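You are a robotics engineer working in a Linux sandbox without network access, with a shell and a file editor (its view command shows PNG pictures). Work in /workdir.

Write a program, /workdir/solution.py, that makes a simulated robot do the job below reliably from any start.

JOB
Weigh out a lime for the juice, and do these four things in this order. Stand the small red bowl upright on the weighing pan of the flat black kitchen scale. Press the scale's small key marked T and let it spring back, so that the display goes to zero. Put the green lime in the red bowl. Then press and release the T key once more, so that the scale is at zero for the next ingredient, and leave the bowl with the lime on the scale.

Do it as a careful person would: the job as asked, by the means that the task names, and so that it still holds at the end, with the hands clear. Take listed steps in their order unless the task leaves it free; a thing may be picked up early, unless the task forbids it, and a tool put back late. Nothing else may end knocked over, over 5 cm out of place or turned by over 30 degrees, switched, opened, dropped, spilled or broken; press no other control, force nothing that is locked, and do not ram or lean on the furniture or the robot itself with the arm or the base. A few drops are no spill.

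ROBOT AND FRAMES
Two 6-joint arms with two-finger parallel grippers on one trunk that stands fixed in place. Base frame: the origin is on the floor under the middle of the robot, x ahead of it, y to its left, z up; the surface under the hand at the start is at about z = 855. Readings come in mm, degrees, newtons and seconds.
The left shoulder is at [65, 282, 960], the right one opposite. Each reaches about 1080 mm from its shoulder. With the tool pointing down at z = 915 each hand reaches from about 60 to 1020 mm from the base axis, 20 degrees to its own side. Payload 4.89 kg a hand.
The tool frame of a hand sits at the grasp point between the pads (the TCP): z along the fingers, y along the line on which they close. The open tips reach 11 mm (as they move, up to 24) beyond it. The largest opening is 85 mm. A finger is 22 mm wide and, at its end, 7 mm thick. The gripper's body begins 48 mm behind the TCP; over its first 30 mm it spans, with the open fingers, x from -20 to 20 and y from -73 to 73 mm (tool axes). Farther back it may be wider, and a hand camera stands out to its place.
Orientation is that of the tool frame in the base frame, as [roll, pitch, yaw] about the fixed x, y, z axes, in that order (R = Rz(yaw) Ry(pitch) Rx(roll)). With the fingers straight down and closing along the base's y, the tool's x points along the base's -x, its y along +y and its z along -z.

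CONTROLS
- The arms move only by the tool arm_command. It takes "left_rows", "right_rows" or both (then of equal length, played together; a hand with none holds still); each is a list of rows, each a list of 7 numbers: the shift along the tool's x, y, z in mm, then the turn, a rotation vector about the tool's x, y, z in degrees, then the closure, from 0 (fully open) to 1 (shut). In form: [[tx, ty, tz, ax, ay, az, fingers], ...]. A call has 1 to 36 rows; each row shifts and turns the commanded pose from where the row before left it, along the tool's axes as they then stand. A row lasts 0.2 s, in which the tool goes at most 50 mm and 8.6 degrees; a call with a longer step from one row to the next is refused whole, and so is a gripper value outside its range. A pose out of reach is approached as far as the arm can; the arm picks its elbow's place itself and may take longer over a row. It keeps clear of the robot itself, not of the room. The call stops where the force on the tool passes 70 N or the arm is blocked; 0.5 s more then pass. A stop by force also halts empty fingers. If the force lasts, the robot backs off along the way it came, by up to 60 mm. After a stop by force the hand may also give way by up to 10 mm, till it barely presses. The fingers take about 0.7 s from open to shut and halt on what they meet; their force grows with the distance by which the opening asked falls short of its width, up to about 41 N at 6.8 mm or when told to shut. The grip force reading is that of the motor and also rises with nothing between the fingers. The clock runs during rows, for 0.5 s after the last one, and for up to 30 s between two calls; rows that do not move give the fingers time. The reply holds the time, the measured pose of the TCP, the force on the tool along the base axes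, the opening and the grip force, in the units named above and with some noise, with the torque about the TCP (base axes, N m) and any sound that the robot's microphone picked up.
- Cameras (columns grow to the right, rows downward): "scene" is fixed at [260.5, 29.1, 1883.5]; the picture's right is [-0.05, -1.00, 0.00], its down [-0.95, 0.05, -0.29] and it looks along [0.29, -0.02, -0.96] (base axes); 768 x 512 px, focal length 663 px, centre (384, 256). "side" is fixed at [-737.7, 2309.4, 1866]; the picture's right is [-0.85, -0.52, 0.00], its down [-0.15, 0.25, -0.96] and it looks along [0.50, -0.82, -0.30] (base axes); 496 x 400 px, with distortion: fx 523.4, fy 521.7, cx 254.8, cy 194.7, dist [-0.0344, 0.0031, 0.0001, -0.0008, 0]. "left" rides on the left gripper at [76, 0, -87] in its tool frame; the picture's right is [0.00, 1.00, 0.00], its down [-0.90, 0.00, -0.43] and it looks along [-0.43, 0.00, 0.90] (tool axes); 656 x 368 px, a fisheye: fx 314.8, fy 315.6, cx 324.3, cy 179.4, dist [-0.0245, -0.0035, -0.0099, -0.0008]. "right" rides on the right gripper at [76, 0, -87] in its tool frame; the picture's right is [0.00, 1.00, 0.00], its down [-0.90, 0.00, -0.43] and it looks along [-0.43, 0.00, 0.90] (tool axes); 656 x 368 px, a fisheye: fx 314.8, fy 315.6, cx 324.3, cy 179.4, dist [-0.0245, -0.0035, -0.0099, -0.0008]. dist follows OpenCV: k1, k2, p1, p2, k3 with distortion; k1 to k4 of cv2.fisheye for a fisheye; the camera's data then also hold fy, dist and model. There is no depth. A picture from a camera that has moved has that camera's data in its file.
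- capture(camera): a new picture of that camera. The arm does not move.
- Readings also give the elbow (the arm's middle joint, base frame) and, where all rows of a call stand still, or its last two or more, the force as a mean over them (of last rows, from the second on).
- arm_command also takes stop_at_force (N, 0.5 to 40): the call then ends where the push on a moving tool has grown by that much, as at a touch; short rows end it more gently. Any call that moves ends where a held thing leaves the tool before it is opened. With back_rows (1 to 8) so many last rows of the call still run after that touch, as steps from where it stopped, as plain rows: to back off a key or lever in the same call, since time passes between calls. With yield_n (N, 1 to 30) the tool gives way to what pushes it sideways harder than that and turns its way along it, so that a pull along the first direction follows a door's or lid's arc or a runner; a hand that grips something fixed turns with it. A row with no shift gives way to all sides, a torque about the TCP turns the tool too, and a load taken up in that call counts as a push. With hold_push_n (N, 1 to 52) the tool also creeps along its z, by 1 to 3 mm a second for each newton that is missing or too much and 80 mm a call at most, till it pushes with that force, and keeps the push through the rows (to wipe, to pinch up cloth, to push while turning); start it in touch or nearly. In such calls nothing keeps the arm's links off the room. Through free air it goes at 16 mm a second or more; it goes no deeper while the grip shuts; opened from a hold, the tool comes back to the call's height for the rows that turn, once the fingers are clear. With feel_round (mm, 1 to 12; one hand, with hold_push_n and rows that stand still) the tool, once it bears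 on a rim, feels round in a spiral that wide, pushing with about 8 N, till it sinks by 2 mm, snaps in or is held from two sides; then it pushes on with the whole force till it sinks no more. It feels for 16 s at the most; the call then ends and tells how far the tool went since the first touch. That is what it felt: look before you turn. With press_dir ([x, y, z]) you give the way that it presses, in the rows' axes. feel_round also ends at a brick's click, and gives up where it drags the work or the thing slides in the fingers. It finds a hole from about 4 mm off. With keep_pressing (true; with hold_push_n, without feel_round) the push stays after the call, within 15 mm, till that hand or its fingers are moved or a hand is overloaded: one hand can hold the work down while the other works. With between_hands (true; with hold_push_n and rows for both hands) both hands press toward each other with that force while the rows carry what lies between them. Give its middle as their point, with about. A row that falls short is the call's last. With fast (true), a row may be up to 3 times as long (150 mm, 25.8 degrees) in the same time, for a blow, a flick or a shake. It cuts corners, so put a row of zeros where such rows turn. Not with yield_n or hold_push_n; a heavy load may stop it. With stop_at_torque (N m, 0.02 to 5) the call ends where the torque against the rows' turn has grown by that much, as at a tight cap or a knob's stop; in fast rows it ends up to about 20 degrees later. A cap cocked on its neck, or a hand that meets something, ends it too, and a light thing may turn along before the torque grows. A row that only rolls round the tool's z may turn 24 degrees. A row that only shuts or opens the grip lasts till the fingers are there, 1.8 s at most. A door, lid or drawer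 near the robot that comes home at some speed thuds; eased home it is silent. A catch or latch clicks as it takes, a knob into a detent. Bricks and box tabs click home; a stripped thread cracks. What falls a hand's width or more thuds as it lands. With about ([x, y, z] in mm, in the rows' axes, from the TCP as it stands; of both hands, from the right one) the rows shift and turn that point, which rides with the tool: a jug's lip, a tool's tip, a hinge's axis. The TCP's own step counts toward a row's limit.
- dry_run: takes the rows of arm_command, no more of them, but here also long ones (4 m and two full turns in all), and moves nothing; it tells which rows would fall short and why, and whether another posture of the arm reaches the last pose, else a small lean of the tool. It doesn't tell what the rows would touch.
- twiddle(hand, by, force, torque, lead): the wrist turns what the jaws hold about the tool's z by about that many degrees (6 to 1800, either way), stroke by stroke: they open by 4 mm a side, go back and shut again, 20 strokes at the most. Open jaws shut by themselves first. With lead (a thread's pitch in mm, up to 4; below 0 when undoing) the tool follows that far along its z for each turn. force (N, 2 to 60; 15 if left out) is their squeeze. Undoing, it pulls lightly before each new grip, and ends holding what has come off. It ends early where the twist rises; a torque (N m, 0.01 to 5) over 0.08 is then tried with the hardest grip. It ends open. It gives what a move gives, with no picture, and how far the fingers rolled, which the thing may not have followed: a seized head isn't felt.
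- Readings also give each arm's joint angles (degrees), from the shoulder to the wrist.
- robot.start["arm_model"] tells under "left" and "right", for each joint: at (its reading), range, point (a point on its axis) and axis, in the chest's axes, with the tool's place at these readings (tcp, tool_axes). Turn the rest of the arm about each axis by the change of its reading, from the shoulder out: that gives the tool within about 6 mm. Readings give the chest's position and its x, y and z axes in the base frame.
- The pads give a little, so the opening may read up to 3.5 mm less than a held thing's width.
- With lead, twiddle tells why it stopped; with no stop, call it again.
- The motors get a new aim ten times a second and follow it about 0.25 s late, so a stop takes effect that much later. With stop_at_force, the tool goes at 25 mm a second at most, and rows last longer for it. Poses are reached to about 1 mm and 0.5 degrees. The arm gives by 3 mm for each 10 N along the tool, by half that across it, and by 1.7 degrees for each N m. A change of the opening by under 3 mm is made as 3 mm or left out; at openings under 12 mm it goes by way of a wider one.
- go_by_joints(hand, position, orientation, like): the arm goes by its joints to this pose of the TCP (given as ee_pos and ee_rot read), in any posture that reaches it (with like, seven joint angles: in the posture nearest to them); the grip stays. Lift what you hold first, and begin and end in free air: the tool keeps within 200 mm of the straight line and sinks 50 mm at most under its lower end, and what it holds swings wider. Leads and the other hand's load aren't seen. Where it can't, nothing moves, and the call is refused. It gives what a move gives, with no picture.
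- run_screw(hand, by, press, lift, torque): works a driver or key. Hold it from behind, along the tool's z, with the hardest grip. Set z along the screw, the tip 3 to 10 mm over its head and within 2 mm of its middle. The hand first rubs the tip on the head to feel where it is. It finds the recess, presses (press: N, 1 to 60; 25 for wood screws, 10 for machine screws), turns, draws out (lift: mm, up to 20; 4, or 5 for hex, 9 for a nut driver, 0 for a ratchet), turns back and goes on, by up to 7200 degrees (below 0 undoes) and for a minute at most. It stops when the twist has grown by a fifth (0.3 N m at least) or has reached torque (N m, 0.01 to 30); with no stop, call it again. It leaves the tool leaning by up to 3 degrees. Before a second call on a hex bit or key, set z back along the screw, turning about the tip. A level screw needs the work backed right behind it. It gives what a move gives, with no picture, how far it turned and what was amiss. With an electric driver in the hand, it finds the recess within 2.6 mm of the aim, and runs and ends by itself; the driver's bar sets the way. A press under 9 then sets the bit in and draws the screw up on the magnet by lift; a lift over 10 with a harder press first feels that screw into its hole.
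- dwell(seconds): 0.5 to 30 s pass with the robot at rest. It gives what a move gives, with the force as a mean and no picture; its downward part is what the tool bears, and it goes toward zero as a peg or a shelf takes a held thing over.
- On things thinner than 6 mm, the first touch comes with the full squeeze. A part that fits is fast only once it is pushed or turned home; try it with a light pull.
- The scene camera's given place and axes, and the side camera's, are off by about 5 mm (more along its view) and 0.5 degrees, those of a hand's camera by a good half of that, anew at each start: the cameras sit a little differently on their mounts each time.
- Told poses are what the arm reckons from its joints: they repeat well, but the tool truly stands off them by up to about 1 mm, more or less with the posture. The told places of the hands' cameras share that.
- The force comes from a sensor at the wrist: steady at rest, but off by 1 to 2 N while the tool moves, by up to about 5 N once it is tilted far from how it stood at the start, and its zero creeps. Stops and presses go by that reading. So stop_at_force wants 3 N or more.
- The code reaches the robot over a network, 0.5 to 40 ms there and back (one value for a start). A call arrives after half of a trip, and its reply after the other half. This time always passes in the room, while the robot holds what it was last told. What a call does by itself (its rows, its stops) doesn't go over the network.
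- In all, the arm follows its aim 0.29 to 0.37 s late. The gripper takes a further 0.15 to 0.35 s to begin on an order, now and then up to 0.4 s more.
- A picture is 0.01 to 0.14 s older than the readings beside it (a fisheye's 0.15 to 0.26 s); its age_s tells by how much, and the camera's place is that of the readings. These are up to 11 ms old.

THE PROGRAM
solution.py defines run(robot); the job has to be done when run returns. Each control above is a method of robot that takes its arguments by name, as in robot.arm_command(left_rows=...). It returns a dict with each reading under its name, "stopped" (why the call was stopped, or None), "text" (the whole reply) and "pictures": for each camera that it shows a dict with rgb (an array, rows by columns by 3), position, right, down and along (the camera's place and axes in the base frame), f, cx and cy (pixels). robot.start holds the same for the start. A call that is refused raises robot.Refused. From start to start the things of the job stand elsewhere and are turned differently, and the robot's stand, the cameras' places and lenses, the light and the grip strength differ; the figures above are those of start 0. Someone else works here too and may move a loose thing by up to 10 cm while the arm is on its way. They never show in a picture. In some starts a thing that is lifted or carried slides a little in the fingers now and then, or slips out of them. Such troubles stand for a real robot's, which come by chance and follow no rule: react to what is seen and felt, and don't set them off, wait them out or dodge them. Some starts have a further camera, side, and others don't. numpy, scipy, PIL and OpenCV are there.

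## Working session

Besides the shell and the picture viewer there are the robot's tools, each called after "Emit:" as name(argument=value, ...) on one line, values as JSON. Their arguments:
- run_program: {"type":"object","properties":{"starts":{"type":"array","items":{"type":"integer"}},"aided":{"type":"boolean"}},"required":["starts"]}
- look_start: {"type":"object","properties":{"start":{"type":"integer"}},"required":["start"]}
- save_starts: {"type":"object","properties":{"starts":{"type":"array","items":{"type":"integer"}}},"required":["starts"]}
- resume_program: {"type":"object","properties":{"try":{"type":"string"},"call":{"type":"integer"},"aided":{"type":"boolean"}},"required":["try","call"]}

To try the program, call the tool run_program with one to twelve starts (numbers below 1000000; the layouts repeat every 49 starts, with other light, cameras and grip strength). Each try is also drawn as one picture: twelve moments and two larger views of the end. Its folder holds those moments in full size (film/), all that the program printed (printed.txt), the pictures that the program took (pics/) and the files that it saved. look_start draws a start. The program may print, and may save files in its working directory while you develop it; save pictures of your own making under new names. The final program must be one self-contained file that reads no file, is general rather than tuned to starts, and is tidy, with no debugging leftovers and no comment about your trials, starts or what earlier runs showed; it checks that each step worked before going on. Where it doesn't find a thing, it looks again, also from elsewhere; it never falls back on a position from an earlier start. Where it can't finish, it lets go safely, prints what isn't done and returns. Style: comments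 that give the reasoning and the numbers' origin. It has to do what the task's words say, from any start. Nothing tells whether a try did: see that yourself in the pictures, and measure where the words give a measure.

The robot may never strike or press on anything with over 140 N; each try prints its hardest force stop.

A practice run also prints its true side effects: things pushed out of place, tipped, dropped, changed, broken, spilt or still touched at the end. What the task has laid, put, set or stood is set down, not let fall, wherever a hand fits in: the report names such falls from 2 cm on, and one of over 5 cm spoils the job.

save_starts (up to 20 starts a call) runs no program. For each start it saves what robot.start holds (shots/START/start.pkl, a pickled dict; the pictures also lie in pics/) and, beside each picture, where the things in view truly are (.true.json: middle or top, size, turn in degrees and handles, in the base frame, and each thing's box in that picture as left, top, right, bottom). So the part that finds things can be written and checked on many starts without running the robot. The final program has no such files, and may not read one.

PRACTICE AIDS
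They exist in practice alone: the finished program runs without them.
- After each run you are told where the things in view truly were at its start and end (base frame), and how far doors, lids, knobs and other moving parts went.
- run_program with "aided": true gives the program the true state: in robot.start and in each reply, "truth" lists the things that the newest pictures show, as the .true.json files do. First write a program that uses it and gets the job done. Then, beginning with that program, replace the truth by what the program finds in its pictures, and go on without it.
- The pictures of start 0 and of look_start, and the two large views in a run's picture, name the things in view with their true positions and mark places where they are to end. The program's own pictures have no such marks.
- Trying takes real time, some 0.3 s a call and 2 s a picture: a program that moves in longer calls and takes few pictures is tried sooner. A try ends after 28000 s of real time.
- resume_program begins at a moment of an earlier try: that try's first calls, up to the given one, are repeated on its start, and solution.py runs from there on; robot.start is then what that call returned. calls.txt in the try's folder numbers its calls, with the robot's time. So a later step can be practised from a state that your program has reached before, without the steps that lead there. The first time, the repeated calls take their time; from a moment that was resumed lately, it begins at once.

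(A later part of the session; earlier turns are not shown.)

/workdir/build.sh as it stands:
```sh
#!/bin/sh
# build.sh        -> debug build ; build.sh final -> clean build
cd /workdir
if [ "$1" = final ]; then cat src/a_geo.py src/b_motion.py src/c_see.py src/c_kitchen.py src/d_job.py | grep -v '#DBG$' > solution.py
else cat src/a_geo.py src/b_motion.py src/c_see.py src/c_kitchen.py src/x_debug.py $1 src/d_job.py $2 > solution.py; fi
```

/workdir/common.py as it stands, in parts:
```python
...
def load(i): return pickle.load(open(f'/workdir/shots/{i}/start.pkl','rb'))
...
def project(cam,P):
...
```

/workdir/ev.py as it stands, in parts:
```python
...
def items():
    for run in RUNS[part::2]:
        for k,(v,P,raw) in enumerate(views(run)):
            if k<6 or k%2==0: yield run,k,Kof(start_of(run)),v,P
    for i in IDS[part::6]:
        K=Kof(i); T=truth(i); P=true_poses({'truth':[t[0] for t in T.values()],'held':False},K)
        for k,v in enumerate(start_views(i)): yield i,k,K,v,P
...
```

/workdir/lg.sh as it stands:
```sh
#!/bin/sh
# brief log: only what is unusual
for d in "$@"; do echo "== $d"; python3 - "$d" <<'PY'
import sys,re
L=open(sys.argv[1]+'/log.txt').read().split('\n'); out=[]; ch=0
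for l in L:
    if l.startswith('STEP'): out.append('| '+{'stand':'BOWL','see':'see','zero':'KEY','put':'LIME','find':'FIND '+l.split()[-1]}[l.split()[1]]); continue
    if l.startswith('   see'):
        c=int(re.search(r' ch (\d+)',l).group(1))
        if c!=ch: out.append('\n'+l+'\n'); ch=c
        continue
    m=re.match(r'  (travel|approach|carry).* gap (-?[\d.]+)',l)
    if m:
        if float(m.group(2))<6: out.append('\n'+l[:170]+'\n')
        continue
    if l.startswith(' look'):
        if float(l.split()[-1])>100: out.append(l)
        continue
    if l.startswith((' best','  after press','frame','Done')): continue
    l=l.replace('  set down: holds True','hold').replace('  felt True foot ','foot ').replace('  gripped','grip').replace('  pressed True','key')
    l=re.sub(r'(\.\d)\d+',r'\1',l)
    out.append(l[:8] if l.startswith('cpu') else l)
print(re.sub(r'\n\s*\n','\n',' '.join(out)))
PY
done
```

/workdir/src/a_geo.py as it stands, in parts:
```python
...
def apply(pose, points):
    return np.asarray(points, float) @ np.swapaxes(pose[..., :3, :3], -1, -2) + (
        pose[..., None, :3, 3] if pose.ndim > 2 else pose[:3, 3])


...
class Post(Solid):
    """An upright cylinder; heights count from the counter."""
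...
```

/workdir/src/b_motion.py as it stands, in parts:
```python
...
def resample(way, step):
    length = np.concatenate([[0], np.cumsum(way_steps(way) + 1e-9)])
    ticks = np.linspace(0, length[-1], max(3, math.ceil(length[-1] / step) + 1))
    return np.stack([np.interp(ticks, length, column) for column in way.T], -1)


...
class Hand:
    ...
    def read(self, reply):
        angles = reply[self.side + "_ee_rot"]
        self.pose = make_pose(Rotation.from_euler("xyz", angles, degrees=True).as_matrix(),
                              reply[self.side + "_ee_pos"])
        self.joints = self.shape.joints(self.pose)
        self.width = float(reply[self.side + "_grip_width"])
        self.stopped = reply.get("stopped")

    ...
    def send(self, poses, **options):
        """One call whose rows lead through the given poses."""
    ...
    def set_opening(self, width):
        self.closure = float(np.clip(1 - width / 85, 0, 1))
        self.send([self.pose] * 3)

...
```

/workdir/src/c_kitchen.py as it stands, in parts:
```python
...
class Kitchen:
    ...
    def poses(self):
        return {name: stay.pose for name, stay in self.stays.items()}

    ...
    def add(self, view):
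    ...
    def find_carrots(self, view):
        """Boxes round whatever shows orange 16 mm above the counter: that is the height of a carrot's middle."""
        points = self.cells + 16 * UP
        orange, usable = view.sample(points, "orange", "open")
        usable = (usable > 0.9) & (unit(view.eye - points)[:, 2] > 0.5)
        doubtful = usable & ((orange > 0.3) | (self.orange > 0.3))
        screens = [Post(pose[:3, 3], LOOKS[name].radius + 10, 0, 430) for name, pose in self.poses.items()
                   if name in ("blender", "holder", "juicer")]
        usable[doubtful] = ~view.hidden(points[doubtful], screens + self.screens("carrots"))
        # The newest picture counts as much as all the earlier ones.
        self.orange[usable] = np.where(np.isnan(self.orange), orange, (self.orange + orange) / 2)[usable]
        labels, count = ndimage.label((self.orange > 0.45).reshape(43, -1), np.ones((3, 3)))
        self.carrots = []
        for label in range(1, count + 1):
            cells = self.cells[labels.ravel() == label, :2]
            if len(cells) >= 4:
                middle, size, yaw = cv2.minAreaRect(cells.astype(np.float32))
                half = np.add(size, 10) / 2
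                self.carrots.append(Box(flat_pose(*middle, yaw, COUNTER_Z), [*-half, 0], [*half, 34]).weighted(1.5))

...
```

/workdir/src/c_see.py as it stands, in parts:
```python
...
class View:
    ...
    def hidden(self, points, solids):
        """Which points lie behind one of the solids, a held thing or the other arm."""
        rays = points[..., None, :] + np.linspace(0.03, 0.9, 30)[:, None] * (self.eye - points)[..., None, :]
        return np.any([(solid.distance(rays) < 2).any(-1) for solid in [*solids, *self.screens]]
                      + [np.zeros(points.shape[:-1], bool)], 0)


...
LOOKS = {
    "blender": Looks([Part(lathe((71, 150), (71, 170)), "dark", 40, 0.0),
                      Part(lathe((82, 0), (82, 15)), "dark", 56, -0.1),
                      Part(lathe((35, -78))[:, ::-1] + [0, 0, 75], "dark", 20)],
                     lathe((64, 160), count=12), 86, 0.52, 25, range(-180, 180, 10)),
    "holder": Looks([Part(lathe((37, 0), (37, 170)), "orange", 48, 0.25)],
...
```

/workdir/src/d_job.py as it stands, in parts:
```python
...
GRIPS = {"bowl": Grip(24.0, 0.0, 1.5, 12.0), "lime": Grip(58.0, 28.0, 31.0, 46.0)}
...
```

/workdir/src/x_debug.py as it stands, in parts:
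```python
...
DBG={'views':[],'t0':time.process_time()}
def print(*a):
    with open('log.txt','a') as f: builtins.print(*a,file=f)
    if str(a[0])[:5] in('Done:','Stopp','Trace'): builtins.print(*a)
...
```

```bash
cd /workdir
cat > src/x_drop.py <<'EOF'


_follow=Hand.follow
_st={'done':set()}
def _drop_follow(self,way,solids):
    if self.held:
        name=next(iter(self.held))
        rng=np.random.default_rng(int(abs(self.robot.start['pictures']['left']['rgb'].astype(int).sum()))+len(name))
        if name not in _st['done']:
            _st['done'].add(name)
            way=resample(way,2.0); f=rng.uniform(0.05,0.98); k=max(3,int(f*len(way)))
            _follow(self,way[:k],solids)
            c=self.closure; self.set_opening(GRIPS[name].opening+10); self.closure=c; self.send([self.pose]*4)
            foot=(self.pose@self.held[name])[:3,3]
            print('INJECT drop',name,round(f,2),apply(np.linalg.inv(DBG['K']),foot).round(),self.width)
            return False
    return _follow(self,way,solids)
Hand.follow=_drop_follow
EOF
python3 - <<'EOF'
p='/workdir/src/c_kitchen.py'; s=open(p).read()
old=s[s.index('        screens = [Post(pose[:3, 3], LOOKS[name].radius + 10, 0, 430)'):s.index("        # The newest picture counts")]
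new='''        # The holder is orange too, and in a warm light so is the bowl.
        heights = {"bowl": 60, "lime": 70, "brush": 120}
        screens = [Post(pose[:3, 3], LOOKS[name].radius + 10, 0, heights.get(name, 430))
                   for name, pose in self.poses.items() if name != "scale"]
        usable[doubtful] = ~view.hidden(points[doubtful], screens)
'''
s=s.replace(old,new); open(p,'w').write(s)
EOF
./build.sh "" src/x_drop.py && python3 -c "import solution"; cat common.py | head -40
```

```text
import pickle,json,glob,os,numpy as np
def load(i): return pickle.load(open(f'/workdir/shots/{i}/start.pkl','rb'))
def truth(i):
    T={}
    for f in glob.glob(f'/workdir/shots/{i}/pics/*.true.json'):
        for t in json.load(open(f))['things']:
            T.setdefault(t['name'],[])
            if not any((u.get('centre')==t.get('centre') and u.get('top')==t.get('top')) for u in T[t['name']]): T[t['name']].append(t)
    return T
def kframe(i):
    T=truth(i); p=T['kitchen scale pan'][0]; a=np.radians(p['yaw']+90)
    R=np.array([[np.cos(a),-np.sin(a),0],[np.sin(a),np.cos(a),0],[0,0,1]])
    return np.array([p['top'][0],p['top'][1],0.]),R
IDS=sorted(int(x) for x in os.listdir('/workdir/shots'))
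import cv2
def project(cam,P):
    P=np.asarray(P,float); d=P-np.asarray(cam['position'])
    x=d@np.asarray(cam['right']); y=d@np.asarray(cam['down']); z=d@np.asarray(cam['along'])
    fx=cam['f']; fy=cam.get('fy',fx)
    if cam.get('model')=='fisheye':
        r=np.hypot(x,y)+1e-9; th=np.arctan2(r,z); k=cam['dist']
        td=th*(1+k[0]*th**2+k[1]*th**4+k[2]*th**6+k[3]*th**8); u=x/r*td; v=y/r*td; ok=th<1.35
    else:
        u=x/z; v=y/z; ok=z>10
        if 'dist' in cam:
            k=cam['dist']; r2=u*u+v*v; s=1+k[0]*r2+k[1]*r2**2+k[4]*r2**3; ok&=r2<2
            u,v=u*s+2*k[2]*u*v+k[3]*(r2+2*u*u), v*s+k[2]*(r2+2*v*v)+2*k[3]*u*v
    return np.stack([cam['cx']+fx*u,cam['cy']+fy*v],-1),ok
def seg(a,b,n=30): return np.linspace(a,b,n)
def circle(c,r,z,n=48):
    t=np.linspace(0,2*np.pi,n); return np.stack([c[0]+r*np.cos(t),c[1]+r*np.sin(t),0*t+z],-1)
def boxl(lo,hi):
    L=[]
    for ax in range(3):
        o=[a for a in range(3) if a!=ax]
        for i in (lo,hi):
            for j in (lo,hi):
                a=np.array(lo,float); a[o[0]]=i[o[0]]; a[o[1]]=j[o[1]]; b=a.copy(); b[ax]=hi[ax]; L.append(seg(a,b))
    return L
def draw(im,cam,lines,sc=1,col=(0,255,0)):
```

Emit:
run_program(starts=[2001,2002,2003,2004,2005,2006], aided=true)

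```text
start 2001: the program ran to its end; ended at 273 s after 142 calls; force stops 0; side effects: none; picture: runs/020_start2001/film.png
truly, at the start (base frame, mm): dip bowl middle [895.0, 371.0, 871.0], turned 179.0 degrees; kitchen scale pan top [698.0, -280.0, 873.0], turned -90.0 degrees; kitchen scale tare button middle [594.0, -335.0, 874.0], slid to -0.0 (shut 0.0, open 2.0); lime middle [722.0, 10.0, 876.0], turned -164.0 degrees; kitchen scale middle [680.0, -280.0, 864.0], turned -90.0 degrees; carrot piece middle [596.0, -100.0, 870.0], turned -90.0 degrees; carrot piece middle [596.0, -60.0, 870.0], turned -90.0 degrees; blender dial middle [668.0, 148.0, 930.0], turned to 0.0 degrees (shut 0.0, open 90.0); carrot piece middle [596.0, -20.0, 870.0], turned -90.0 degrees; blender jar middle [773.0, 143.0, 1126.0], turned -70.0 degrees; blender lid middle [765.0, 165.0, 1244.0], turned -70.0 degrees; wooden turner middle [771.0, 440.0, 1012.0], turned -90.0 degrees; wooden spoon middle [758.0, 457.0, 1016.0], turned -90.0 degrees; wooden spoon middle [781.0, 422.0, 1000.0], turned -85.0 degrees; blender base middle [765.0, 165.0, 947.0], turned -80.0 degrees; anise tea box middle [744.0, -72.0, 1381.0], turned -92.0 degrees
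truly, at the end (base frame, mm): dip bowl middle [701.0, -280.0, 889.0], turned 174.0 degrees; kitchen scale pan top [698.0, -280.0, 873.0], turned -90.0 degrees; kitchen scale tare button middle [594.0, -335.0, 874.0], slid to -0.0 (shut 0.0, open 2.0); lime middle [698.0, -278.0, 898.0], turned 53.0 degrees; kitchen scale middle [680.0, -280.0, 864.0], turned -90.0 degrees; carrot piece middle [596.0, -100.0, 870.0], turned -90.0 degrees; carrot piece middle [596.0, -60.0, 870.0], turned -90.0 degrees; carrot piece middle [595.0, -20.0, 870.0], turned -90.0 degrees; oregano jar middle [742.0, -384.0, 1388.0], turned -130.0 degrees; evaporated milk tin middle [745.0, -616.0, 905.0], turned -154.0 degrees; jam cabinet door middle [682.0, -573.0, 1308.0], turned to 0.0 degrees (shut 0.0, open 92.0); caramel jar middle [744.0, -618.0, 1220.0], turned -108.0 degrees; chilli jar middle [816.0, -255.0, 1388.0], turned -120.0 degrees; skimmer middle [960.0, -100.0, 1136.0], turned -90.0 degrees; linen drawer middle [727.0, -264.0, 650.0], slid to 0.0 (shut 0.0, open 300.0); anise tea box middle [744.0, -72.0, 1381.0], turned -92.0 degrees
truly, parts that move: kitchen scale tare button slides from 0 (shut) to 2 (open) mm: -0 at the start, -0 to 1.6 on the way, -0 at the end; blender dial turns from 0 (shut) to 90 (open) degrees: 0 at the start, 0 to 0 on the way, 0 at the end; juicer dial turns from 0 (shut) to 60 (open) degrees: 0 at the start, 0 to 0 on the way, 0 at the end; jam cabinet door turns from 0 (shut) to 92 (open) degrees: 0 at the start, 0 to 0 on the way, 0 at the end; linen drawer slides from 0 (shut) to 300 (open) mm: 0 at the start, 0 to 0 on the way, 0 at the end
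Done: the bowl with the lime is on the scale, and the display reads 0 g.

start 2002: the program ran to its end; ended at 255 s after 139 calls; force stops 0; side effects: none; picture: runs/020_start2002/film.png
truly, at the start (base frame, mm): dip bowl middle [801.0, 295.0, 871.0], turned 13.0 degrees; kitchen scale pan top [598.0, -380.0, 873.0], turned -90.0 degrees; kitchen scale tare button middle [494.0, -435.0, 874.0], slid to -0.0 (shut 0.0, open 2.0); lime middle [629.0, -201.0, 876.0], turned -45.0 degrees; blender jar middle [673.0, 43.0, 1126.0], turned -70.0 degrees; blender lid middle [665.0, 65.0, 1244.0], turned -70.0 degrees; wooden turner middle [671.0, 340.0, 1012.0], turned -90.0 degrees; wooden spoon middle [681.0, 322.0, 1000.0], turned -85.0 degrees; wooden spoon middle [658.0, 357.0, 1016.0], turned -90.0 degrees; blender dial middle [567.0, 48.0, 930.0], turned to 0.0 degrees (shut 0.0, open 90.0); carrot piece middle [496.0, -200.0, 870.0], turned -90.0 degrees; mug middle [650.0, 151.0, 1389.0], turned -125.0 degrees; blender base middle [665.0, 65.0, 947.0], turned -80.0 degrees; mug middle [643.0, 260.0, 1391.0], turned -115.0 degrees; carrot piece middle [496.0, -160.0, 870.0], turned -90.0 degrees; utensil holder middle [672.0, 340.0, 940.0], turned -90.0 degrees
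truly, at the end (base frame, mm): dip bowl middle [598.0, -380.0, 889.0], turned -83.0 degrees; kitchen scale pan top [598.0, -380.0, 873.0], turned -90.0 degrees; kitchen scale tare button middle [494.0, -435.0, 874.0], slid to -0.0 (shut 0.0, open 2.0); lime middle [595.0, -391.0, 897.0], turned 155.0 degrees; kitchen scale middle [580.0, -380.0, 864.0], turned -90.0 degrees; carrot piece middle [496.0, -200.0, 870.0], turned -90.0 degrees; carrot piece middle [496.0, -160.0, 870.0], turned -90.0 degrees; blender dial middle [567.0, 48.0, 930.0], turned to 0.0 degrees (shut 0.0, open 90.0); blender jar middle [673.0, 43.0, 1126.0], turned -70.0 degrees; evaporated milk tin middle [644.0, -614.0, 905.0], turned -80.0 degrees; carrot piece middle [496.0, -120.0, 870.0], turned -90.0 degrees; blender lid middle [665.0, 65.0, 1244.0], turned -70.0 degrees; jam jar middle [644.0, -613.0, 1227.0], turned -123.0 degrees; blender base middle [665.0, 65.0, 947.0], turned -80.0 degrees; chilli jar middle [646.0, -358.0, 1388.0], turned -97.0 degrees; turmeric jar middle [651.0, -417.0, 1388.0], turned -52.0 degrees
truly, parts that move: kitchen scale tare button slides from 0 (shut) to 2 (open) mm: -0 at the start, -0 to 1.5 on the way, -0 at the end; blender dial turns from 0 (shut) to 90 (open) degrees: 0 at the start, 0 to 0 on the way, 0 at the end; juicer dial turns from 0 (shut) to 60 (open) degrees: 0 at the start, 0 to 0 on the way, 0 at the end; jam cabinet door turns from 0 (shut) to 92 (open) degrees: 0 at the start, 0 to 0 on the way, 0 at the end; tin cabinet door turns from 0 (shut) to 92 (open) degrees: 0 at the start, 0 to 0 on the way, 0 at the end; linen drawer slides from 0 (shut) to 300 (open) mm: 0 at the start, 0 to 0 on the way, 0 at the end
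Done: the bowl with the lime is on the scale, and the display reads 0 g.

start 2003: the program ran to its end; ended at 313 s after 176 calls; force stops 0; side effects: none; picture: runs/020_start2003/film.png
truly, at the start (base frame, mm): dip bowl middle [825.0, 320.0, 871.0], turned -90.0 degrees; kitchen scale pan top [648.0, -330.0, 873.0], turned -90.0 degrees; kitchen scale tare button middle [544.0, -385.0, 874.0], slid to -0.0 (shut 0.0, open 2.0); lime middle [637.0, -193.0, 876.0], turned 45.0 degrees; blender lid middle [715.0, 115.0, 1244.0], turned -70.0 degrees; blender jar middle [723.0, 93.0, 1126.0], turned -70.0 degrees; mug middle [700.0, 201.0, 1389.0], turned -125.0 degrees; wooden turner middle [721.0, 390.0, 1012.0], turned -90.0 degrees; wooden spoon middle [731.0, 372.0, 1000.0], turned -85.0 degrees; mug middle [693.0, 310.0, 1391.0], turned -115.0 degrees; wooden spoon middle [708.0, 407.0, 1016.0], turned -90.0 degrees; blender dial middle [618.0, 98.0, 930.0], turned to 0.0 degrees (shut 0.0, open 90.0); blender base middle [715.0, 115.0, 947.0], turned -80.0 degrees; anise tea box middle [694.0, -122.0, 1381.0], turned -92.0 degrees; tea cup middle [710.0, 214.0, 1469.0], turned -90.0 degrees; kitchen scale middle [630.0, -330.0, 864.0], turned -90.0 degrees
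truly, at the end (base frame, mm): dip bowl middle [648.0, -325.0, 889.0], turned -131.0 degrees; kitchen scale pan top [648.0, -330.0, 873.0], turned -90.0 degrees; kitchen scale tare button middle [544.0, -385.0, 874.0], slid to -0.0 (shut 0.0, open 2.0); lime middle [651.0, -308.0, 898.0], turned -9.0 degrees; kitchen scale middle [630.0, -330.0, 864.0], turned -90.0 degrees; carrot piece middle [546.0, -150.0, 870.0], turned -90.0 degrees; carrot piece middle [546.0, -110.0, 870.0], turned -90.0 degrees; carrot piece middle [546.0, -70.0, 870.0], turned -90.0 degrees; blender dial middle [618.0, 98.0, 930.0], turned to 0.0 degrees (shut 0.0, open 90.0); blender jar middle [723.0, 93.0, 1126.0], turned -70.0 degrees; blender lid middle [715.0, 115.0, 1244.0], turned -70.0 degrees; evaporated milk tin middle [695.0, -666.0, 905.0], turned -154.0 degrees; jam cabinet door middle [632.0, -623.0, 1308.0], turned to 0.0 degrees (shut 0.0, open 92.0); blender base middle [715.0, 115.0, 947.0], turned -80.0 degrees; caramel jar middle [694.0, -668.0, 1220.0], turned -108.0 degrees; skimmer middle [910.0, -150.0, 1136.0], turned -90.0 degrees
truly, parts that move: kitchen scale tare button slides from 0 (shut) to 2 (open) mm: -0 at the start, -0 to 1.6 on the way, -0 at the end; blender dial turns from 0 (shut) to 90 (open) degrees: 0 at the start, 0 to 0 on the way, 0 at the end; jam cabinet door turns from 0 (shut) to 92 (open) degrees: 0 at the start, 0 to 0 on the way, 0 at the end; juicer dial turns from 0 (shut) to 60 (open) degrees: 0 at the start, 0 to 0 on the way, 0 at the end; linen drawer slides from 0 (shut) to 300 (open) mm: 0 at the start, 0 to 0 on the way, 0 at the end; tin cabinet door turns from 0 (shut) to 92 (open) degrees: 0 at the start, 0 to 0 on the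 way, 0 at the end
Done: the bowl with the lime is on the scale, and the display reads 0 g.

start 2004: the program ran to its end; ended at 297 s after 162 calls; force stops 0; side effects: table lime broken; picture: runs/020_start2004/film.png
truly, at the start (base frame, mm): dip bowl middle [875.0, 370.0, 871.0], turned -90.0 degrees; kitchen scale pan top [698.0, -280.0, 873.0], turned -90.0 degrees; kitchen scale tare button middle [594.0, -335.0, 874.0], slid to -0.0 (shut 0.0, open 2.0); lime middle [724.0, 27.0, 876.0], turned 80.0 degrees; carrot piece middle [596.0, -100.0, 870.0], turned -90.0 degrees; carrot piece middle [596.0, -60.0, 870.0], turned -90.0 degrees; carrot piece middle [596.0, -20.0, 870.0], turned -90.0 degrees; kitchen scale middle [680.0, -280.0, 864.0], turned -90.0 degrees; blender dial middle [667.0, 148.0, 930.0], turned to 0.0 degrees (shut 0.0, open 90.0); blender jar middle [773.0, 143.0, 1126.0], turned -70.0 degrees; wooden spoon middle [758.0, 457.0, 1016.0], turned -90.0 degrees; juicer pusher middle [800.0, 625.0, 1134.0], turned -90.0 degrees; juicer dial middle [752.0, 521.0, 925.0], turned to 0.0 degrees (shut 0.0, open 60.0); blender base middle [765.0, 165.0, 947.0], turned -80.0 degrees; blender lid middle [765.0, 165.0, 1244.0], turned -70.0 degrees; wooden turner middle [770.0, 440.0, 1012.0], turned -90.0 degrees
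truly, at the end (base frame, mm): dip bowl middle [697.0, -283.0, 889.0], turned -146.0 degrees; kitchen scale pan top [698.0, -280.0, 873.0], turned -90.0 degrees; kitchen scale tare button middle [594.0, -335.0, 874.0], slid to -0.0 (shut 0.0, open 2.0); lime middle [699.0, -281.0, 896.0], turned -43.0 degrees; kitchen scale middle [680.0, -280.0, 864.0], turned -90.0 degrees; carrot piece middle [596.0, -100.0, 870.0], turned -90.0 degrees; carrot piece middle [596.0, -60.0, 870.0], turned -90.0 degrees; carrot piece middle [596.0, -20.0, 870.0], turned -90.0 degrees; evaporated milk tin middle [745.0, -616.0, 905.0], turned -154.0 degrees; jam cabinet door middle [682.0, -572.0, 1308.0], turned to 0.0 degrees (shut 0.0, open 92.0); skimmer middle [961.0, -100.0, 1136.0], turned -90.0 degrees; linen drawer middle [727.0, -263.0, 650.0], slid to 0.0 (shut 0.0, open 300.0)
truly, parts that move: kitchen scale tare button slides from 0 (shut) to 2 (open) mm: -0 at the start, -0 to 1.5 on the way, -0 at the end; blender dial turns from 0 (shut) to 90 (open) degrees: 0 at the start, 0 to 0 on the way, 0 at the end; juicer dial turns from 0 (shut) to 60 (open) degrees: 0 at the start, 0 to 0 on the way, 0 at the end; plate cabinet door turns from 0 (shut) to 92 (open) degrees: 0 at the start, 0 to 0 on the way, 0 at the end; jam cabinet door turns from 0 (shut) to 92 (open) degrees: 0 at the start, 0 to 0 on the way, 0 at the end; linen drawer slides from 0 (shut) to 300 (open) mm: 0 at the start, 0 to 0 on the way, 0 at the end
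Done: the bowl with the lime is on the scale, and the display reads 0 g.

start 2005: the program ran to its end; ended at 243 s after 140 calls; force stops 0; side effects: none; picture: runs/020_start2005/film.png
truly, at the start (base frame, mm): dip bowl middle [922.0, 398.0, 871.0], turned -28.0 degrees; kitchen scale pan top [698.0, -280.0, 873.0], turned -90.0 degrees; kitchen scale tare button middle [594.0, -335.0, 874.0], slid to -0.0 (shut 0.0, open 2.0); lime middle [680.0, 5.0, 876.0], turned 1.0 degrees; blender jar middle [773.0, 143.0, 1126.0], turned -70.0 degrees; blender lid middle [765.0, 165.0, 1244.0], turned -70.0 degrees; blender dial middle [668.0, 148.0, 930.0], turned to 0.0 degrees (shut 0.0, open 90.0); kitchen scale middle [680.0, -280.0, 864.0], turned -90.0 degrees; carrot piece middle [596.0, -100.0, 870.0], turned -90.0 degrees; wooden turner middle [771.0, 440.0, 1012.0], turned -90.0 degrees; wooden spoon middle [781.0, 422.0, 1000.0], turned -85.0 degrees; blender base middle [765.0, 165.0, 947.0], turned -80.0 degrees; carrot piece middle [596.0, -60.0, 870.0], turned -90.0 degrees; wooden spoon middle [758.0, 457.0, 1016.0], turned -90.0 degrees; mug middle [750.0, 251.0, 1389.0], turned -125.0 degrees; carrot piece middle [596.0, -20.0, 870.0], turned -90.0 degrees
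truly, at the end (base frame, mm): dip bowl middle [695.0, -277.0, 889.0], turned -122.0 degrees; kitchen scale pan top [698.0, -280.0, 873.0], turned -90.0 degrees; kitchen scale tare button middle [594.0, -335.0, 874.0], slid to -0.0 (shut 0.0, open 2.0); lime middle [693.0, -260.0, 898.0], turned -74.0 degrees; kitchen scale middle [680.0, -280.0, 864.0], turned -90.0 degrees; carrot piece middle [596.0, -100.0, 870.0], turned -90.0 degrees; carrot piece middle [596.0, -60.0, 870.0], turned -90.0 degrees; carrot piece middle [596.0, -20.0, 870.0], turned -90.0 degrees; turmeric jar middle [751.0, -317.0, 1388.0], turned -52.0 degrees; oregano jar middle [742.0, -384.0, 1388.0], turned -130.0 degrees; evaporated milk tin middle [745.0, -616.0, 905.0], turned -154.0 degrees; jam cabinet door middle [682.0, -573.0, 1308.0], turned to 0.0 degrees (shut 0.0, open 92.0); chilli jar middle [816.0, -255.0, 1388.0], turned -120.0 degrees; skimmer middle [960.0, -100.0, 1136.0], turned -90.0 degrees; linen drawer middle [727.0, -264.0, 650.0], slid to 0.0 (shut 0.0, open 300.0); anise tea box middle [744.0, -72.0, 1381.0], turned -92.0 degrees
truly, parts that move: kitchen scale tare button slides from 0 (shut) to 2 (open) mm: -0 at the start, -0 to 1.5 on the way, -0 at the end; blender dial turns from 0 (shut) to 90 (open) degrees: 0 at the start, 0 to 0 on the way, 0 at the end; juicer dial turns from 0 (shut) to 60 (open) degrees: 0 at the start, 0 to 0 on the way, 0 at the end; jam cabinet door turns from 0 (shut) to 92 (open) degrees: 0 at the start, 0 to 0 on the way, 0 at the end; linen drawer slides from 0 (shut) to 300 (open) mm: 0 at the start, 0 to 0 on the way, 0 at the end
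Done: the bowl with the lime is on the scale, and the display reads 0 g.

start 2006: the program ran to its end; ended at 254 s after 139 calls; force stops 0; side effects: none; picture: runs/020_start2006/film.png
truly, at the start (base frame, mm): dip bowl middle [893.0, 402.0, 871.0], turned 157.0 degrees; kitchen scale pan top [698.0, -280.0, 873.0], turned -90.0 degrees; kitchen scale tare button middle [594.0, -335.0, 874.0], slid to -0.0 (shut 0.0, open 2.0); lime middle [687.0, -122.0, 876.0], turned 55.0 degrees; blender jar middle [773.0, 143.0, 1126.0], turned -70.0 degrees; blender dial middle [667.0, 148.0, 930.0], turned to 0.0 degrees (shut 0.0, open 90.0); blender lid middle [765.0, 165.0, 1244.0], turned -70.0 degrees; carrot piece middle [596.0, -100.0, 870.0], turned -90.0 degrees; carrot piece middle [596.0, -60.0, 870.0], turned -90.0 degrees; cumin jar middle [750.0, -190.0, 1388.0], turned -142.0 degrees; carrot piece middle [596.0, -20.0, 870.0], turned -90.0 degrees; chilli jar middle [746.0, -258.0, 1388.0], turned -97.0 degrees; kitchen scale middle [680.0, -280.0, 864.0], turned -90.0 degrees; blender base middle [765.0, 165.0, 947.0], turned -80.0 degrees; wooden turner middle [770.0, 440.0, 1012.0], turned -90.0 degrees; wooden spoon middle [781.0, 422.0, 1000.0], turned -85.0 degrees
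truly, at the end (base frame, mm): dip bowl middle [699.0, -281.0, 889.0], turned 117.0 degrees; kitchen scale pan top [698.0, -280.0, 873.0], turned -90.0 degrees; kitchen scale tare button middle [594.0, -335.0, 874.0], slid to -0.0 (shut 0.0, open 2.0); lime middle [704.0, -291.0, 897.0], turned -24.0 degrees; kitchen scale middle [680.0, -280.0, 864.0], turned -90.0 degrees; carrot piece middle [596.0, -100.0, 870.0], turned -90.0 degrees; carrot piece middle [596.0, -60.0, 870.0], turned -90.0 degrees; carrot piece middle [596.0, -20.0, 870.0], turned -90.0 degrees; evaporated milk tin middle [744.0, -514.0, 905.0], turned -80.0 degrees; blender dial middle [667.0, 148.0, 930.0], turned to 0.0 degrees (shut 0.0, open 90.0); jam jar middle [744.0, -513.0, 1227.0], turned -123.0 degrees; blender jar middle [773.0, 143.0, 1126.0], turned -70.0 degrees; blender lid middle [765.0, 165.0, 1244.0], turned -70.0 degrees; chilli jar middle [746.0, -258.0, 1388.0], turned -97.0 degrees; turmeric jar middle [751.0, -317.0, 1388.0], turned -52.0 degrees; evaporated milk tin middle [859.0, -515.0, 905.0], turned -89.0 degrees
truly, parts that move: kitchen scale tare button slides from 0 (shut) to 2 (open) mm: -0 at the start, -0 to 1.6 on the way, -0 at the end; blender dial turns from 0 (shut) to 90 (open) degrees: 0 at the start, 0 to 0 on the way, 0 at the end; tea cabinet door turns from 0 (shut) to 92 (open) degrees: 0 at the start, 0 to 0 on the way, 0 at the end; juicer dial turns from 0 (shut) to 60 (open) degrees: 0 at the start, 0 to 0 on the way, 0 at the end; jam cabinet door turns from 0 (shut) to 92 (open) degrees: 0 at the start, 0 to 0 on the way, 0 at the end; linen drawer slides from 0 (shut) to 300 (open) mm: 0 at the start, 0 to 0 on the way, 0 at the end
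Done: the bowl with the lime is on the scale, and the display reads 0 g.
```

```bash
cd /workdir; ./lg.sh runs/020_*
```

```text
== runs/020_start2001
| BOWL  pinch left [225.  62.  21.   1.  10.] gap 16.5 grip bowl 4.7 INJECT drop bowl 0.8 [-37. 252.  54.] 0.0   STOPPED left None [-87.5 262.6  90.5] Box#8 37 at 0/1 ball hand[-10. -11.  41.] K[-58. 254.  59.]   set down: holds False 0.0 
   see 10 l bl65,443 BO-28,250 br191,562 ho73,718 ju101,902 li21,288 sc-23,-2 Z None ch 1 c 3
 | BOWL 
   see 11 l BL65,443 BO-29,250 br191,562 HO73,718 ju101,902 LI45,315 SC-23,-2 Z None ch 2 c 3
  pinch right [-3. 62.  0. -1. 10.] gap 20.5 
  carry bowl right end 21.2 gap 3.0 worst 2 Box#8 -6 at 0/92 ball hand[18. 78. 53.] K[-72. 234.  35.]
  pinch left [282.  62.   0.   1.  11.] gap 20.4 
  carry bowl left end 26.2 gap 3.0 worst 10 Box#8 -6 at 0/183 ball hand[-46. -35.  30.] K[-72. 234.  35.]
  pinch right [354.  62.   0.   1.  11.] gap 20.4 
  carry bowl right end 28.0 gap 3.0 worst 2 Box#8 -6 at 0/97 ball hand[-20. -77.  53.] K[-72. 234.  35.]
  carry bowl right end 21.6 gap 3.0 worst 2 Box#8 -6 at 0/164 ball hand[-20. -77.  53.] K[-72. 234.  35.]
  pinch left [276.  62.  -0.  -1.  10.] gap 20.7 
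  carry bowl left end 28.0 gap 3.0 worst 2 Box#8 -6 at 0/70 ball hand[45. 30. 28.] K[-72. 234.  35.]
  pinch right [324.  62.  -0.  -1.  10.] gap 20.7 
  carry bowl right end 28.0 gap 3.0 worst 4 Box#8 -6 at 0/73 ball hand[38. 63. 46.] K[-72. 234.  35.]
  pinch left [117.  62.   0.   1.  10.] gap 20.5 
  carry bowl left end 28.0 gap 3.0 worst 2 Box#8 -6 at 0/118 ball hand[ 46. -35.  31.] K[-72. 234.  35.]
  pinch right [311.  62.   0.   1.  10.] gap 20.7 
  carry bowl right end 27.7 gap 3.0 worst 5 Box#8 -6 at 0/84 ball hand[-43. -55.  41.] K[-72. 234.  35.]
  pinch left [125.  62.  -7.  -1.  10.] gap 20.1 grip bowl 2.7 
  carry bowl right end 20.9 gap 3.0 worst 2 Box#9 -7 at 0/90 ball hand[ 2. 66. 61.] K[-65. 250.  22.]
 hold 2.7 foot 17.4 | see | KEY key -2.7 | see | LIME grip lime 38.6 INJECT drop lime 0.8 [ 24. 170.  28.] 28.5   STOPPED right None [ 13.9 175.4  58.9] Box#0 65 at 0/1 ball hand[ 0. -1. 12.] K[ 17. 176.  47.]   set down: holds False 28.5 
   see 24 r bl65,443 bo-2,-2 br191,562 ho73,718 ju101,902 LI36,177 sc-23,-2 Z None ch 3 c 2
 | see | LIME grip lime 36.7 hold 36.3 foot 20.5 | see | KEY key -2.7 | see cpu 48 { 
== runs/020_start2002
| BOWL  pinch left [250.  62.  44.   1.   9.] gap 15.0 grip bowl 4.4 
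  carry bowl left end 20.5 gap -77.9 worst 216 Post#16 -78 at 130/335 ball hand[-50. -54.   4.] K[ 66. 443. 231.]
 INJECT drop bowl 0.7 [149. 646.  23.] 0.0   STOPPED left None [113.6 608.5  56.6] Post#10 16 at 0/1 ball hand[ -6. -55. -64.] K[ 85. 659. 118.]   set down: holds False 0.0 | BOWL  pinch left [219.  62.   9.  -1.   9.] gap 20.4 grip bowl 5.9 hold 5.5 foot 17.4 | see | KEY key -2.7 | see | LIME grip lime 36.1 INJECT drop lime 0.7 [ 21. 169.  24.] 27.5   STOPPED right None [ 18.6 169.3  56.3] Box#0 60 at 0/1 ball hand[-0. -0. 11.] K[ 20. 169.  45.]   set down: holds False 27.5 
   see 23 r bl66,445 BO-2,2 br192,565 ho75,721 ju103,903 LI42,160 SC-21,0 Z None ch 1 c 1
 | see | LIME grip lime 36.7 hold 36.7 foot 24.1 
   see 29 r bl66,445 BO-3,1 br192,565 ho75,721 ju103,903 LI-4,-9 SC-21,0 Z False ch 2 c 1
 | see | KEY key -3.0 | see cpu 47 { 
== runs/020_start2003
| BOWL  pinch left [225.  62.  16.   1.   9.] gap 20.5 grip bowl 5.6 INJECT drop bowl 0.2 [ 28. 606.  24.] 0.0   STOPPED left None [ -4.1 582.2  74. ] Post#11 29 at 0/1 ball hand[  94.    7. -102.] K[ 10. 542. 206.]   set down: holds False 0.0 | BOWL  pinch left [178.  62.   0.   1.  11.] gap 20.4 grip bowl 4.9 hold 4.9 foot 17.9 | see | KEY key -1.8 | see | LIME grip lime 36.0 INJECT drop lime 0.2 [  2. 151.  22.] 30.4   STOPPED right None [-1.0e-01  1.5e+02  5.5e+01] Box#0 56 at 0/1 ball hand[-0.  0. 12.] K[  1. 151.  43.]   set down: holds False 30.4 | see 
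   see 24 r BL68,446 BO-49,17 br194,565 ho76,721 ju101,904 LI1,150 SC-18,1 Z True ch 1 c 1
 | BOWL  pinch left [135.  62.  -0.  -1.   7.] gap 21.1  pinch right [176.  62.   0.   1.   7.] gap 20.9 grip bowl 3.6 hold 3.6 foot 18.1 | see | KEY key -2.4 | see | LIME grip lime 36.0 hold 36.0 foot 23.9 
   see 38 r bl68,446 BO2,4 br194,565 ho75,721 ju101,904 LI2,22 SC-18,1 Z False ch 2 c 1
 | see | KEY key -2.0 | see cpu 45 { 
== runs/020_start2004
| BOWL  pinch left [219.  62.  12.   1.   9.] gap 20.5 grip bowl 3.9 INJECT drop bowl 0.4 [-69. 614.  26.] 0.0   STOPPED left None [-95.6 570.8  65.1] Post#12 48 at 0/1 ball hand[  94.   -7. -102.] K[-54. 493. 172.]   set down: holds False 0.0 | BOWL  pinch right [226.  62.   0.   1.  11.] gap 20.4  pinch left [186.  62.   0.   1.  11.] gap 20.4 grip bowl 6.0   STOPPED left None [-21.7 198.3  65.6] Box#8 54 at 0/1 ball hand[  6.  25. -27.] K[-56. 205.  78.]   set down: holds False 0.0 
   see 15 l bl68,445 BO36,184 br194,564 ho77,721 ju103,903 LI26,307 sc-18,1 Z None ch 1 c 3
 | BOWL  pinch right [206.  62.   0.  -1.  10.] gap 20.6 grip bowl 4.5 hold 4.5 foot 18.3 | see | KEY key -1.7 | see | LIME grip lime 34.5 INJECT drop lime 0.4 [ 46. 208.  26.] 27.9   STOPPED right None [ 41.2 210.5  58.5] Box#0 65 at 0/1 ball hand[ 0.  0. 12.] K[ 43. 211.  47.]   set down: holds False 27.9 
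   see 29 r bl69,445 bo0,-2 br194,564 ho77,721 ju103,903 LI38,223 sc-18,1 Z None ch 2 c 2
 | see | LIME grip lime 36.0 hold 36.0 foot 23.6 | see | KEY key -2.2 | see cpu 48 { 
== runs/020_start2005

   see 1 r BL68,435 bo227,669 br195,554 LI-19,275 SC-18,-11 Z True ch 1 c 2
   see 4 l BL68,434 BO225,669 BR194,554 HO74,709 JU97,892 LI-18,274 sc-17,-11 Z None ch 2 c 2
 | BOWL  pinch left [248.  62.  41.   1.   5.] gap 13.5 grip bowl 2.8 INJECT drop bowl 0.6 [-114.  425.   22.] 0.0   STOPPED left None [-164.   399.6   55.1] Post#13 17 at 0/1 ball hand[ -9. -76.  63.] K[-71. 433.  53.] 
   see 9 l BL57,439 br193,555 HO73,710 ju99,893 LI-18,275 sc-17,-10 Z None ch 3 c 2
   set down: holds False 0.0 
   see 10 l BL67,435 BO-105,426 br193,555 HO74,710 ju99,893 LI-17,275 sc-17,-10 Z None ch 4 c 2
 | BOWL  pinch left [167.  62.   0.  -1.  11.] gap 20.6 grip bowl 6.0 hold 6.0 foot 18.6 | see | KEY key -2.3 | see | LIME grip lime 36.3 INJECT drop lime 0.6 [ 15. 172.  23.] 30.4   STOPPED right None [ 11.  173.   55.2] Box#0 58 at 0/1 ball hand[ 0.  1. 11.] K[ 13. 173.  44.]   set down: holds False 30.4 | see | LIME grip lime 36.3 hold 36.3 foot 23.4 
   see 29 r bl68,435 BO0,-9 br193,555 ho73,710 ju99,893 LI-3,10 SC-16,-11 Z False ch 5 c 2
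 | see | KEY key -2.1 | see cpu 34 { 
== runs/020_start2006

   see 4 l BL66,440 BO194,678 BR192,559 HO72,714 JU95,898 li-13,152 sc-19,-5 Z None ch 1 c 1
 | BOWL  pinch left [259.  62.  40.  -1.   9.] gap 16.1 grip bowl 6.5 INJECT drop bowl 0.5 [-67. 609.  24.] 0.0   STOPPED left None [-83.3 560.3  59.7] room 54 at 0/1 joints [ 10.  22. 130. 196. 113. -17.]   set down: holds False 0.0 | BOWL  pinch right [226.  62.   0.   1.  11.] gap 20.4  pinch left [186.  62.   0.   1.  11.] gap 20.4 grip bowl 3.1 hold 2.7 foot 20.2 | see | KEY key -2.3 | see | LIME grip lime 36.4 INJECT drop lime 0.5 [  7. 163.  28.] 27.9   STOPPED right None [  2.7 162.2  60.2] Box#0 69 at 0/1 ball hand[-0. -0. 12.] K[  4. 162.  49.]   set down: holds False 27.9 
   see 23 r BL66,440 BO1,-6 br191,561 ho72,715 ju96,899 LI6,194 SC-18,-5 Z True ch 2 c 1
 | see | LIME grip lime 39.1 hold 39.1 foot 23.8 
   see 29 r bl66,440 BO1,-6 br191,561 ho71,715 ju96,898 LI6,-17 SC-19,-5 Z False ch 3 c 2
 | see | KEY key -2.5 | see cpu 42 { 
```

View /workdir/runs/020_start2004/film.png

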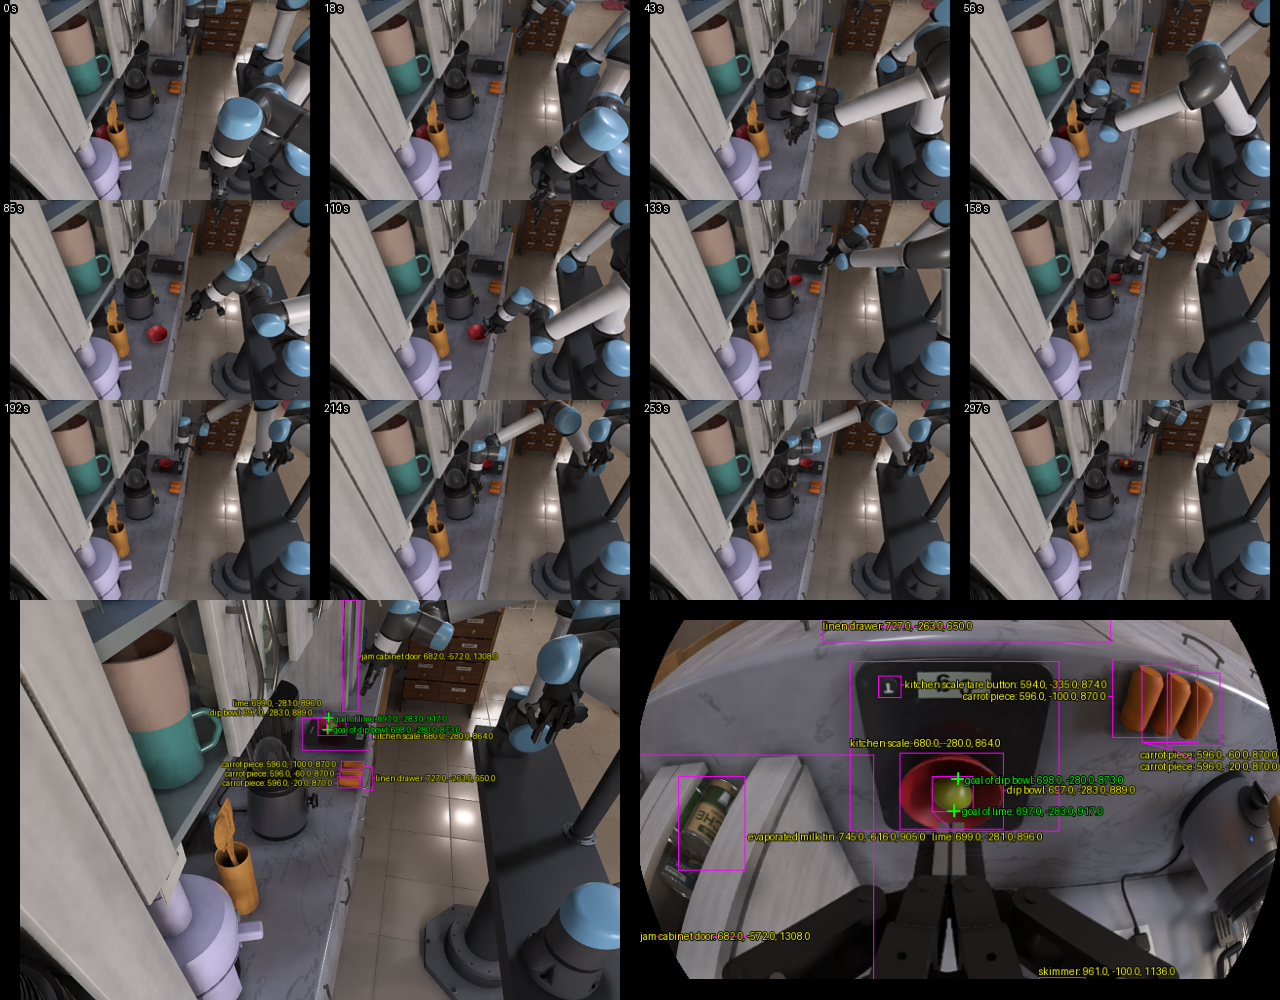

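```bash
cd /workdir
sed -n '/put the lime/,$p' runs/020_start2004/log.txt | cut -c1-150; ls runs/020_start2004/pics | tail -30 | tr '\n' ' '
```

```text
STEP put the lime in the bowl
 look right cost 9
  travel right gap 16.0 len 491 
   see 26 r BL69,445 BO0,-2 br194,564 HO77,721 ju103,903 LI27,307 SC-18,1 Z None ch 1 c 2
 best right 19.4
  approach 60 gap 11.6 
   see 27 r bl69,445 bo0,-2 br194,564 ho77,721 ju103,903 LI27,307 sc-18,1 Z None ch 1 c 2
  approach 0 gap 11.6 
  gripped lime 34.5
  carry lime right end 24.1 gap 20.3 worst 8 
INJECT drop lime 0.46 [ 46. 208.  26.] 27.9
  STOPPED right None [ 41.2 210.5  58.5] Box#0 65 at 0/1 ball hand[ 0.  0. 12.] K[ 43. 211.  47.]
   see 28 r bl69,445 bo0,-2 br194,564 ho77,721 ju103,903 sc-18,1 Z None ch 1 c 2
  set down: holds False 27.9
   see 29 r bl69,445 bo0,-2 br194,564 ho77,721 ju103,903 LI38,223 sc-18,1 Z None ch 2 c 2
STEP see the scale
 look right cost 8
  travel right gap 34.0 len 452 
   see 30 r BL69,445 BO0,-2 br194,564 ho77,721 ju103,903 LI37,223 SC-18,1 Z True ch 2 c 2
STEP put the lime in the bowl
 look right cost 7
  travel right gap 16.0 len 291 
   see 31 r BL69,445 BO0,-2 br194,564 HO77,721 ju103,903 LI38,224 SC-18,0 Z None ch 2 c 2
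 best right 22.1
  approach 60 gap 11.5 
   see 32 r BL69,445 BO0,-2 br194,564 ho77,721 ju103,903 LI38,225 sc-18,0 Z None ch 2 c 2
  approach 0 gap 11.6 
  gripped lime 36.0
  carry lime right end 23.6 gap 20.5 worst 7 
   see 33 r bl69,445 bo0,-2 br194,564 ho77,721 ju103,903 SC-18,0 Z None ch 2 c 2
  carry lime right end 23.5 gap 23.5 worst 7 
   see 34 r bl69,445 BO0,-2 br194,564 ho77,721 ju103,903 SC-18,0 Z True ch 2 c 2
  set down: holds True 36.0
  felt True foot 23.678480313591308
   see 35 r bl69,445 BO0,-2 br194,564 ho77,721 ju103,903 LI1,0 SC-18,1 Z False ch 2 c 2
STEP see the scale
 look right cost 7
  travel right gap 7.8 len 301 Box#6 8 at 0/77 ball arm19 K[-96. -82. 311.]
   see 36 r BL69,445 BO0,-2 br194,564 ho77,721 ju103,903 LI1,0 SC-18,1 Z False ch 2 c 2
STEP zero the scale with the lime on it
 best right 22.5
  approach 50 gap 19.0 
   see 37 r BL69,445 bo0,-2 br194,564 ho77,721 ju103,903 li0,0 SC-18,1 Z False ch 2 c 2
  approach 0 gap 19.0 
  pressed True -2.2999999999999545
  after press [-103.1  -54.9   72.4] 0.0 Box#6 28 at 0/1 ball arm32 K[-103.  -54.  340.]
STEP see the scale
 look right cost 6
  travel right gap 28.2 len 171 
   see 38 r BL69,445 BO0,-2 br194,564 ho77,721 ju103,903 LI1,-1 SC-18,1 Z True ch 2 c 2
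Done: the bowl with the lime is on the scale, and the display reads 0 g.
cpu 48 {'stand the bowl on the pan': 3, 'see the scale': 5, 'poor picture': 0, 'zero the scale with the bowl on it': 1, 'press with bowl': 1, 'put the
119_right.json 119_right.png 126_right.json 126_right.png 130_right.json 130_right.png 134_right.json 134_right.png 145_right.json 145_right.png 149_right.json 149_right.png 153_right.json 153_right.png 156_right.json 156_right.png 160_right.json 160_right.png 168_right.json 168_right.png 171_right.json 171_right.png 178_right.json 178_right.png 181_right.json 181_right.png 186_right.json 186_right.png 192_right.json 192_right.png 
```

```bash
cd /workdir && cat > crop.py <<'EOF'
import sys,pickle,numpy as np,cv2
from common import project
D=pickle.load(open(sys.argv[1]+'/views2.pkl','rb')); name=sys.argv[2]
tiles=[]
for i,v in enumerate(D['views']):
    if name in v.get('poses',{}): c=v['poses'][name][:3,3]+[0,0,21]
    elif name in v['held']: c=(v['tool']@v['held'][name]@[0,0,21,1])[:3]
    else: continue
    uv,ok=project(v['pic'],c[None]); u,w=uv[0]
    d=np.linalg.norm(c-v['pic']['position']); r=int(315*float(sys.argv[3])/d)
    if not ok[0] or not(0<u<656 and 0<w<368): continue
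    im=cv2.getRectSubPix(v['pic']['rgb'],(2*r,2*r),(float(u),float(w))); im=cv2.resize(im,(120,120),interpolation=cv2.INTER_CUBIC)
    cv2.putText(im,str(i),(2,12),0,0.45,(255,255,0),1); tiles.append(im)
while len(tiles)%9: tiles.append(0*tiles[0])
cv2.imwrite('v/crop.png',np.vstack([np.hstack(tiles[k:k+9]) for k in range(0,len(tiles),9)])[...,::-1])
EOF
python3 crop.py runs/020_start2004 lime 50
```

```text
(no output)
```

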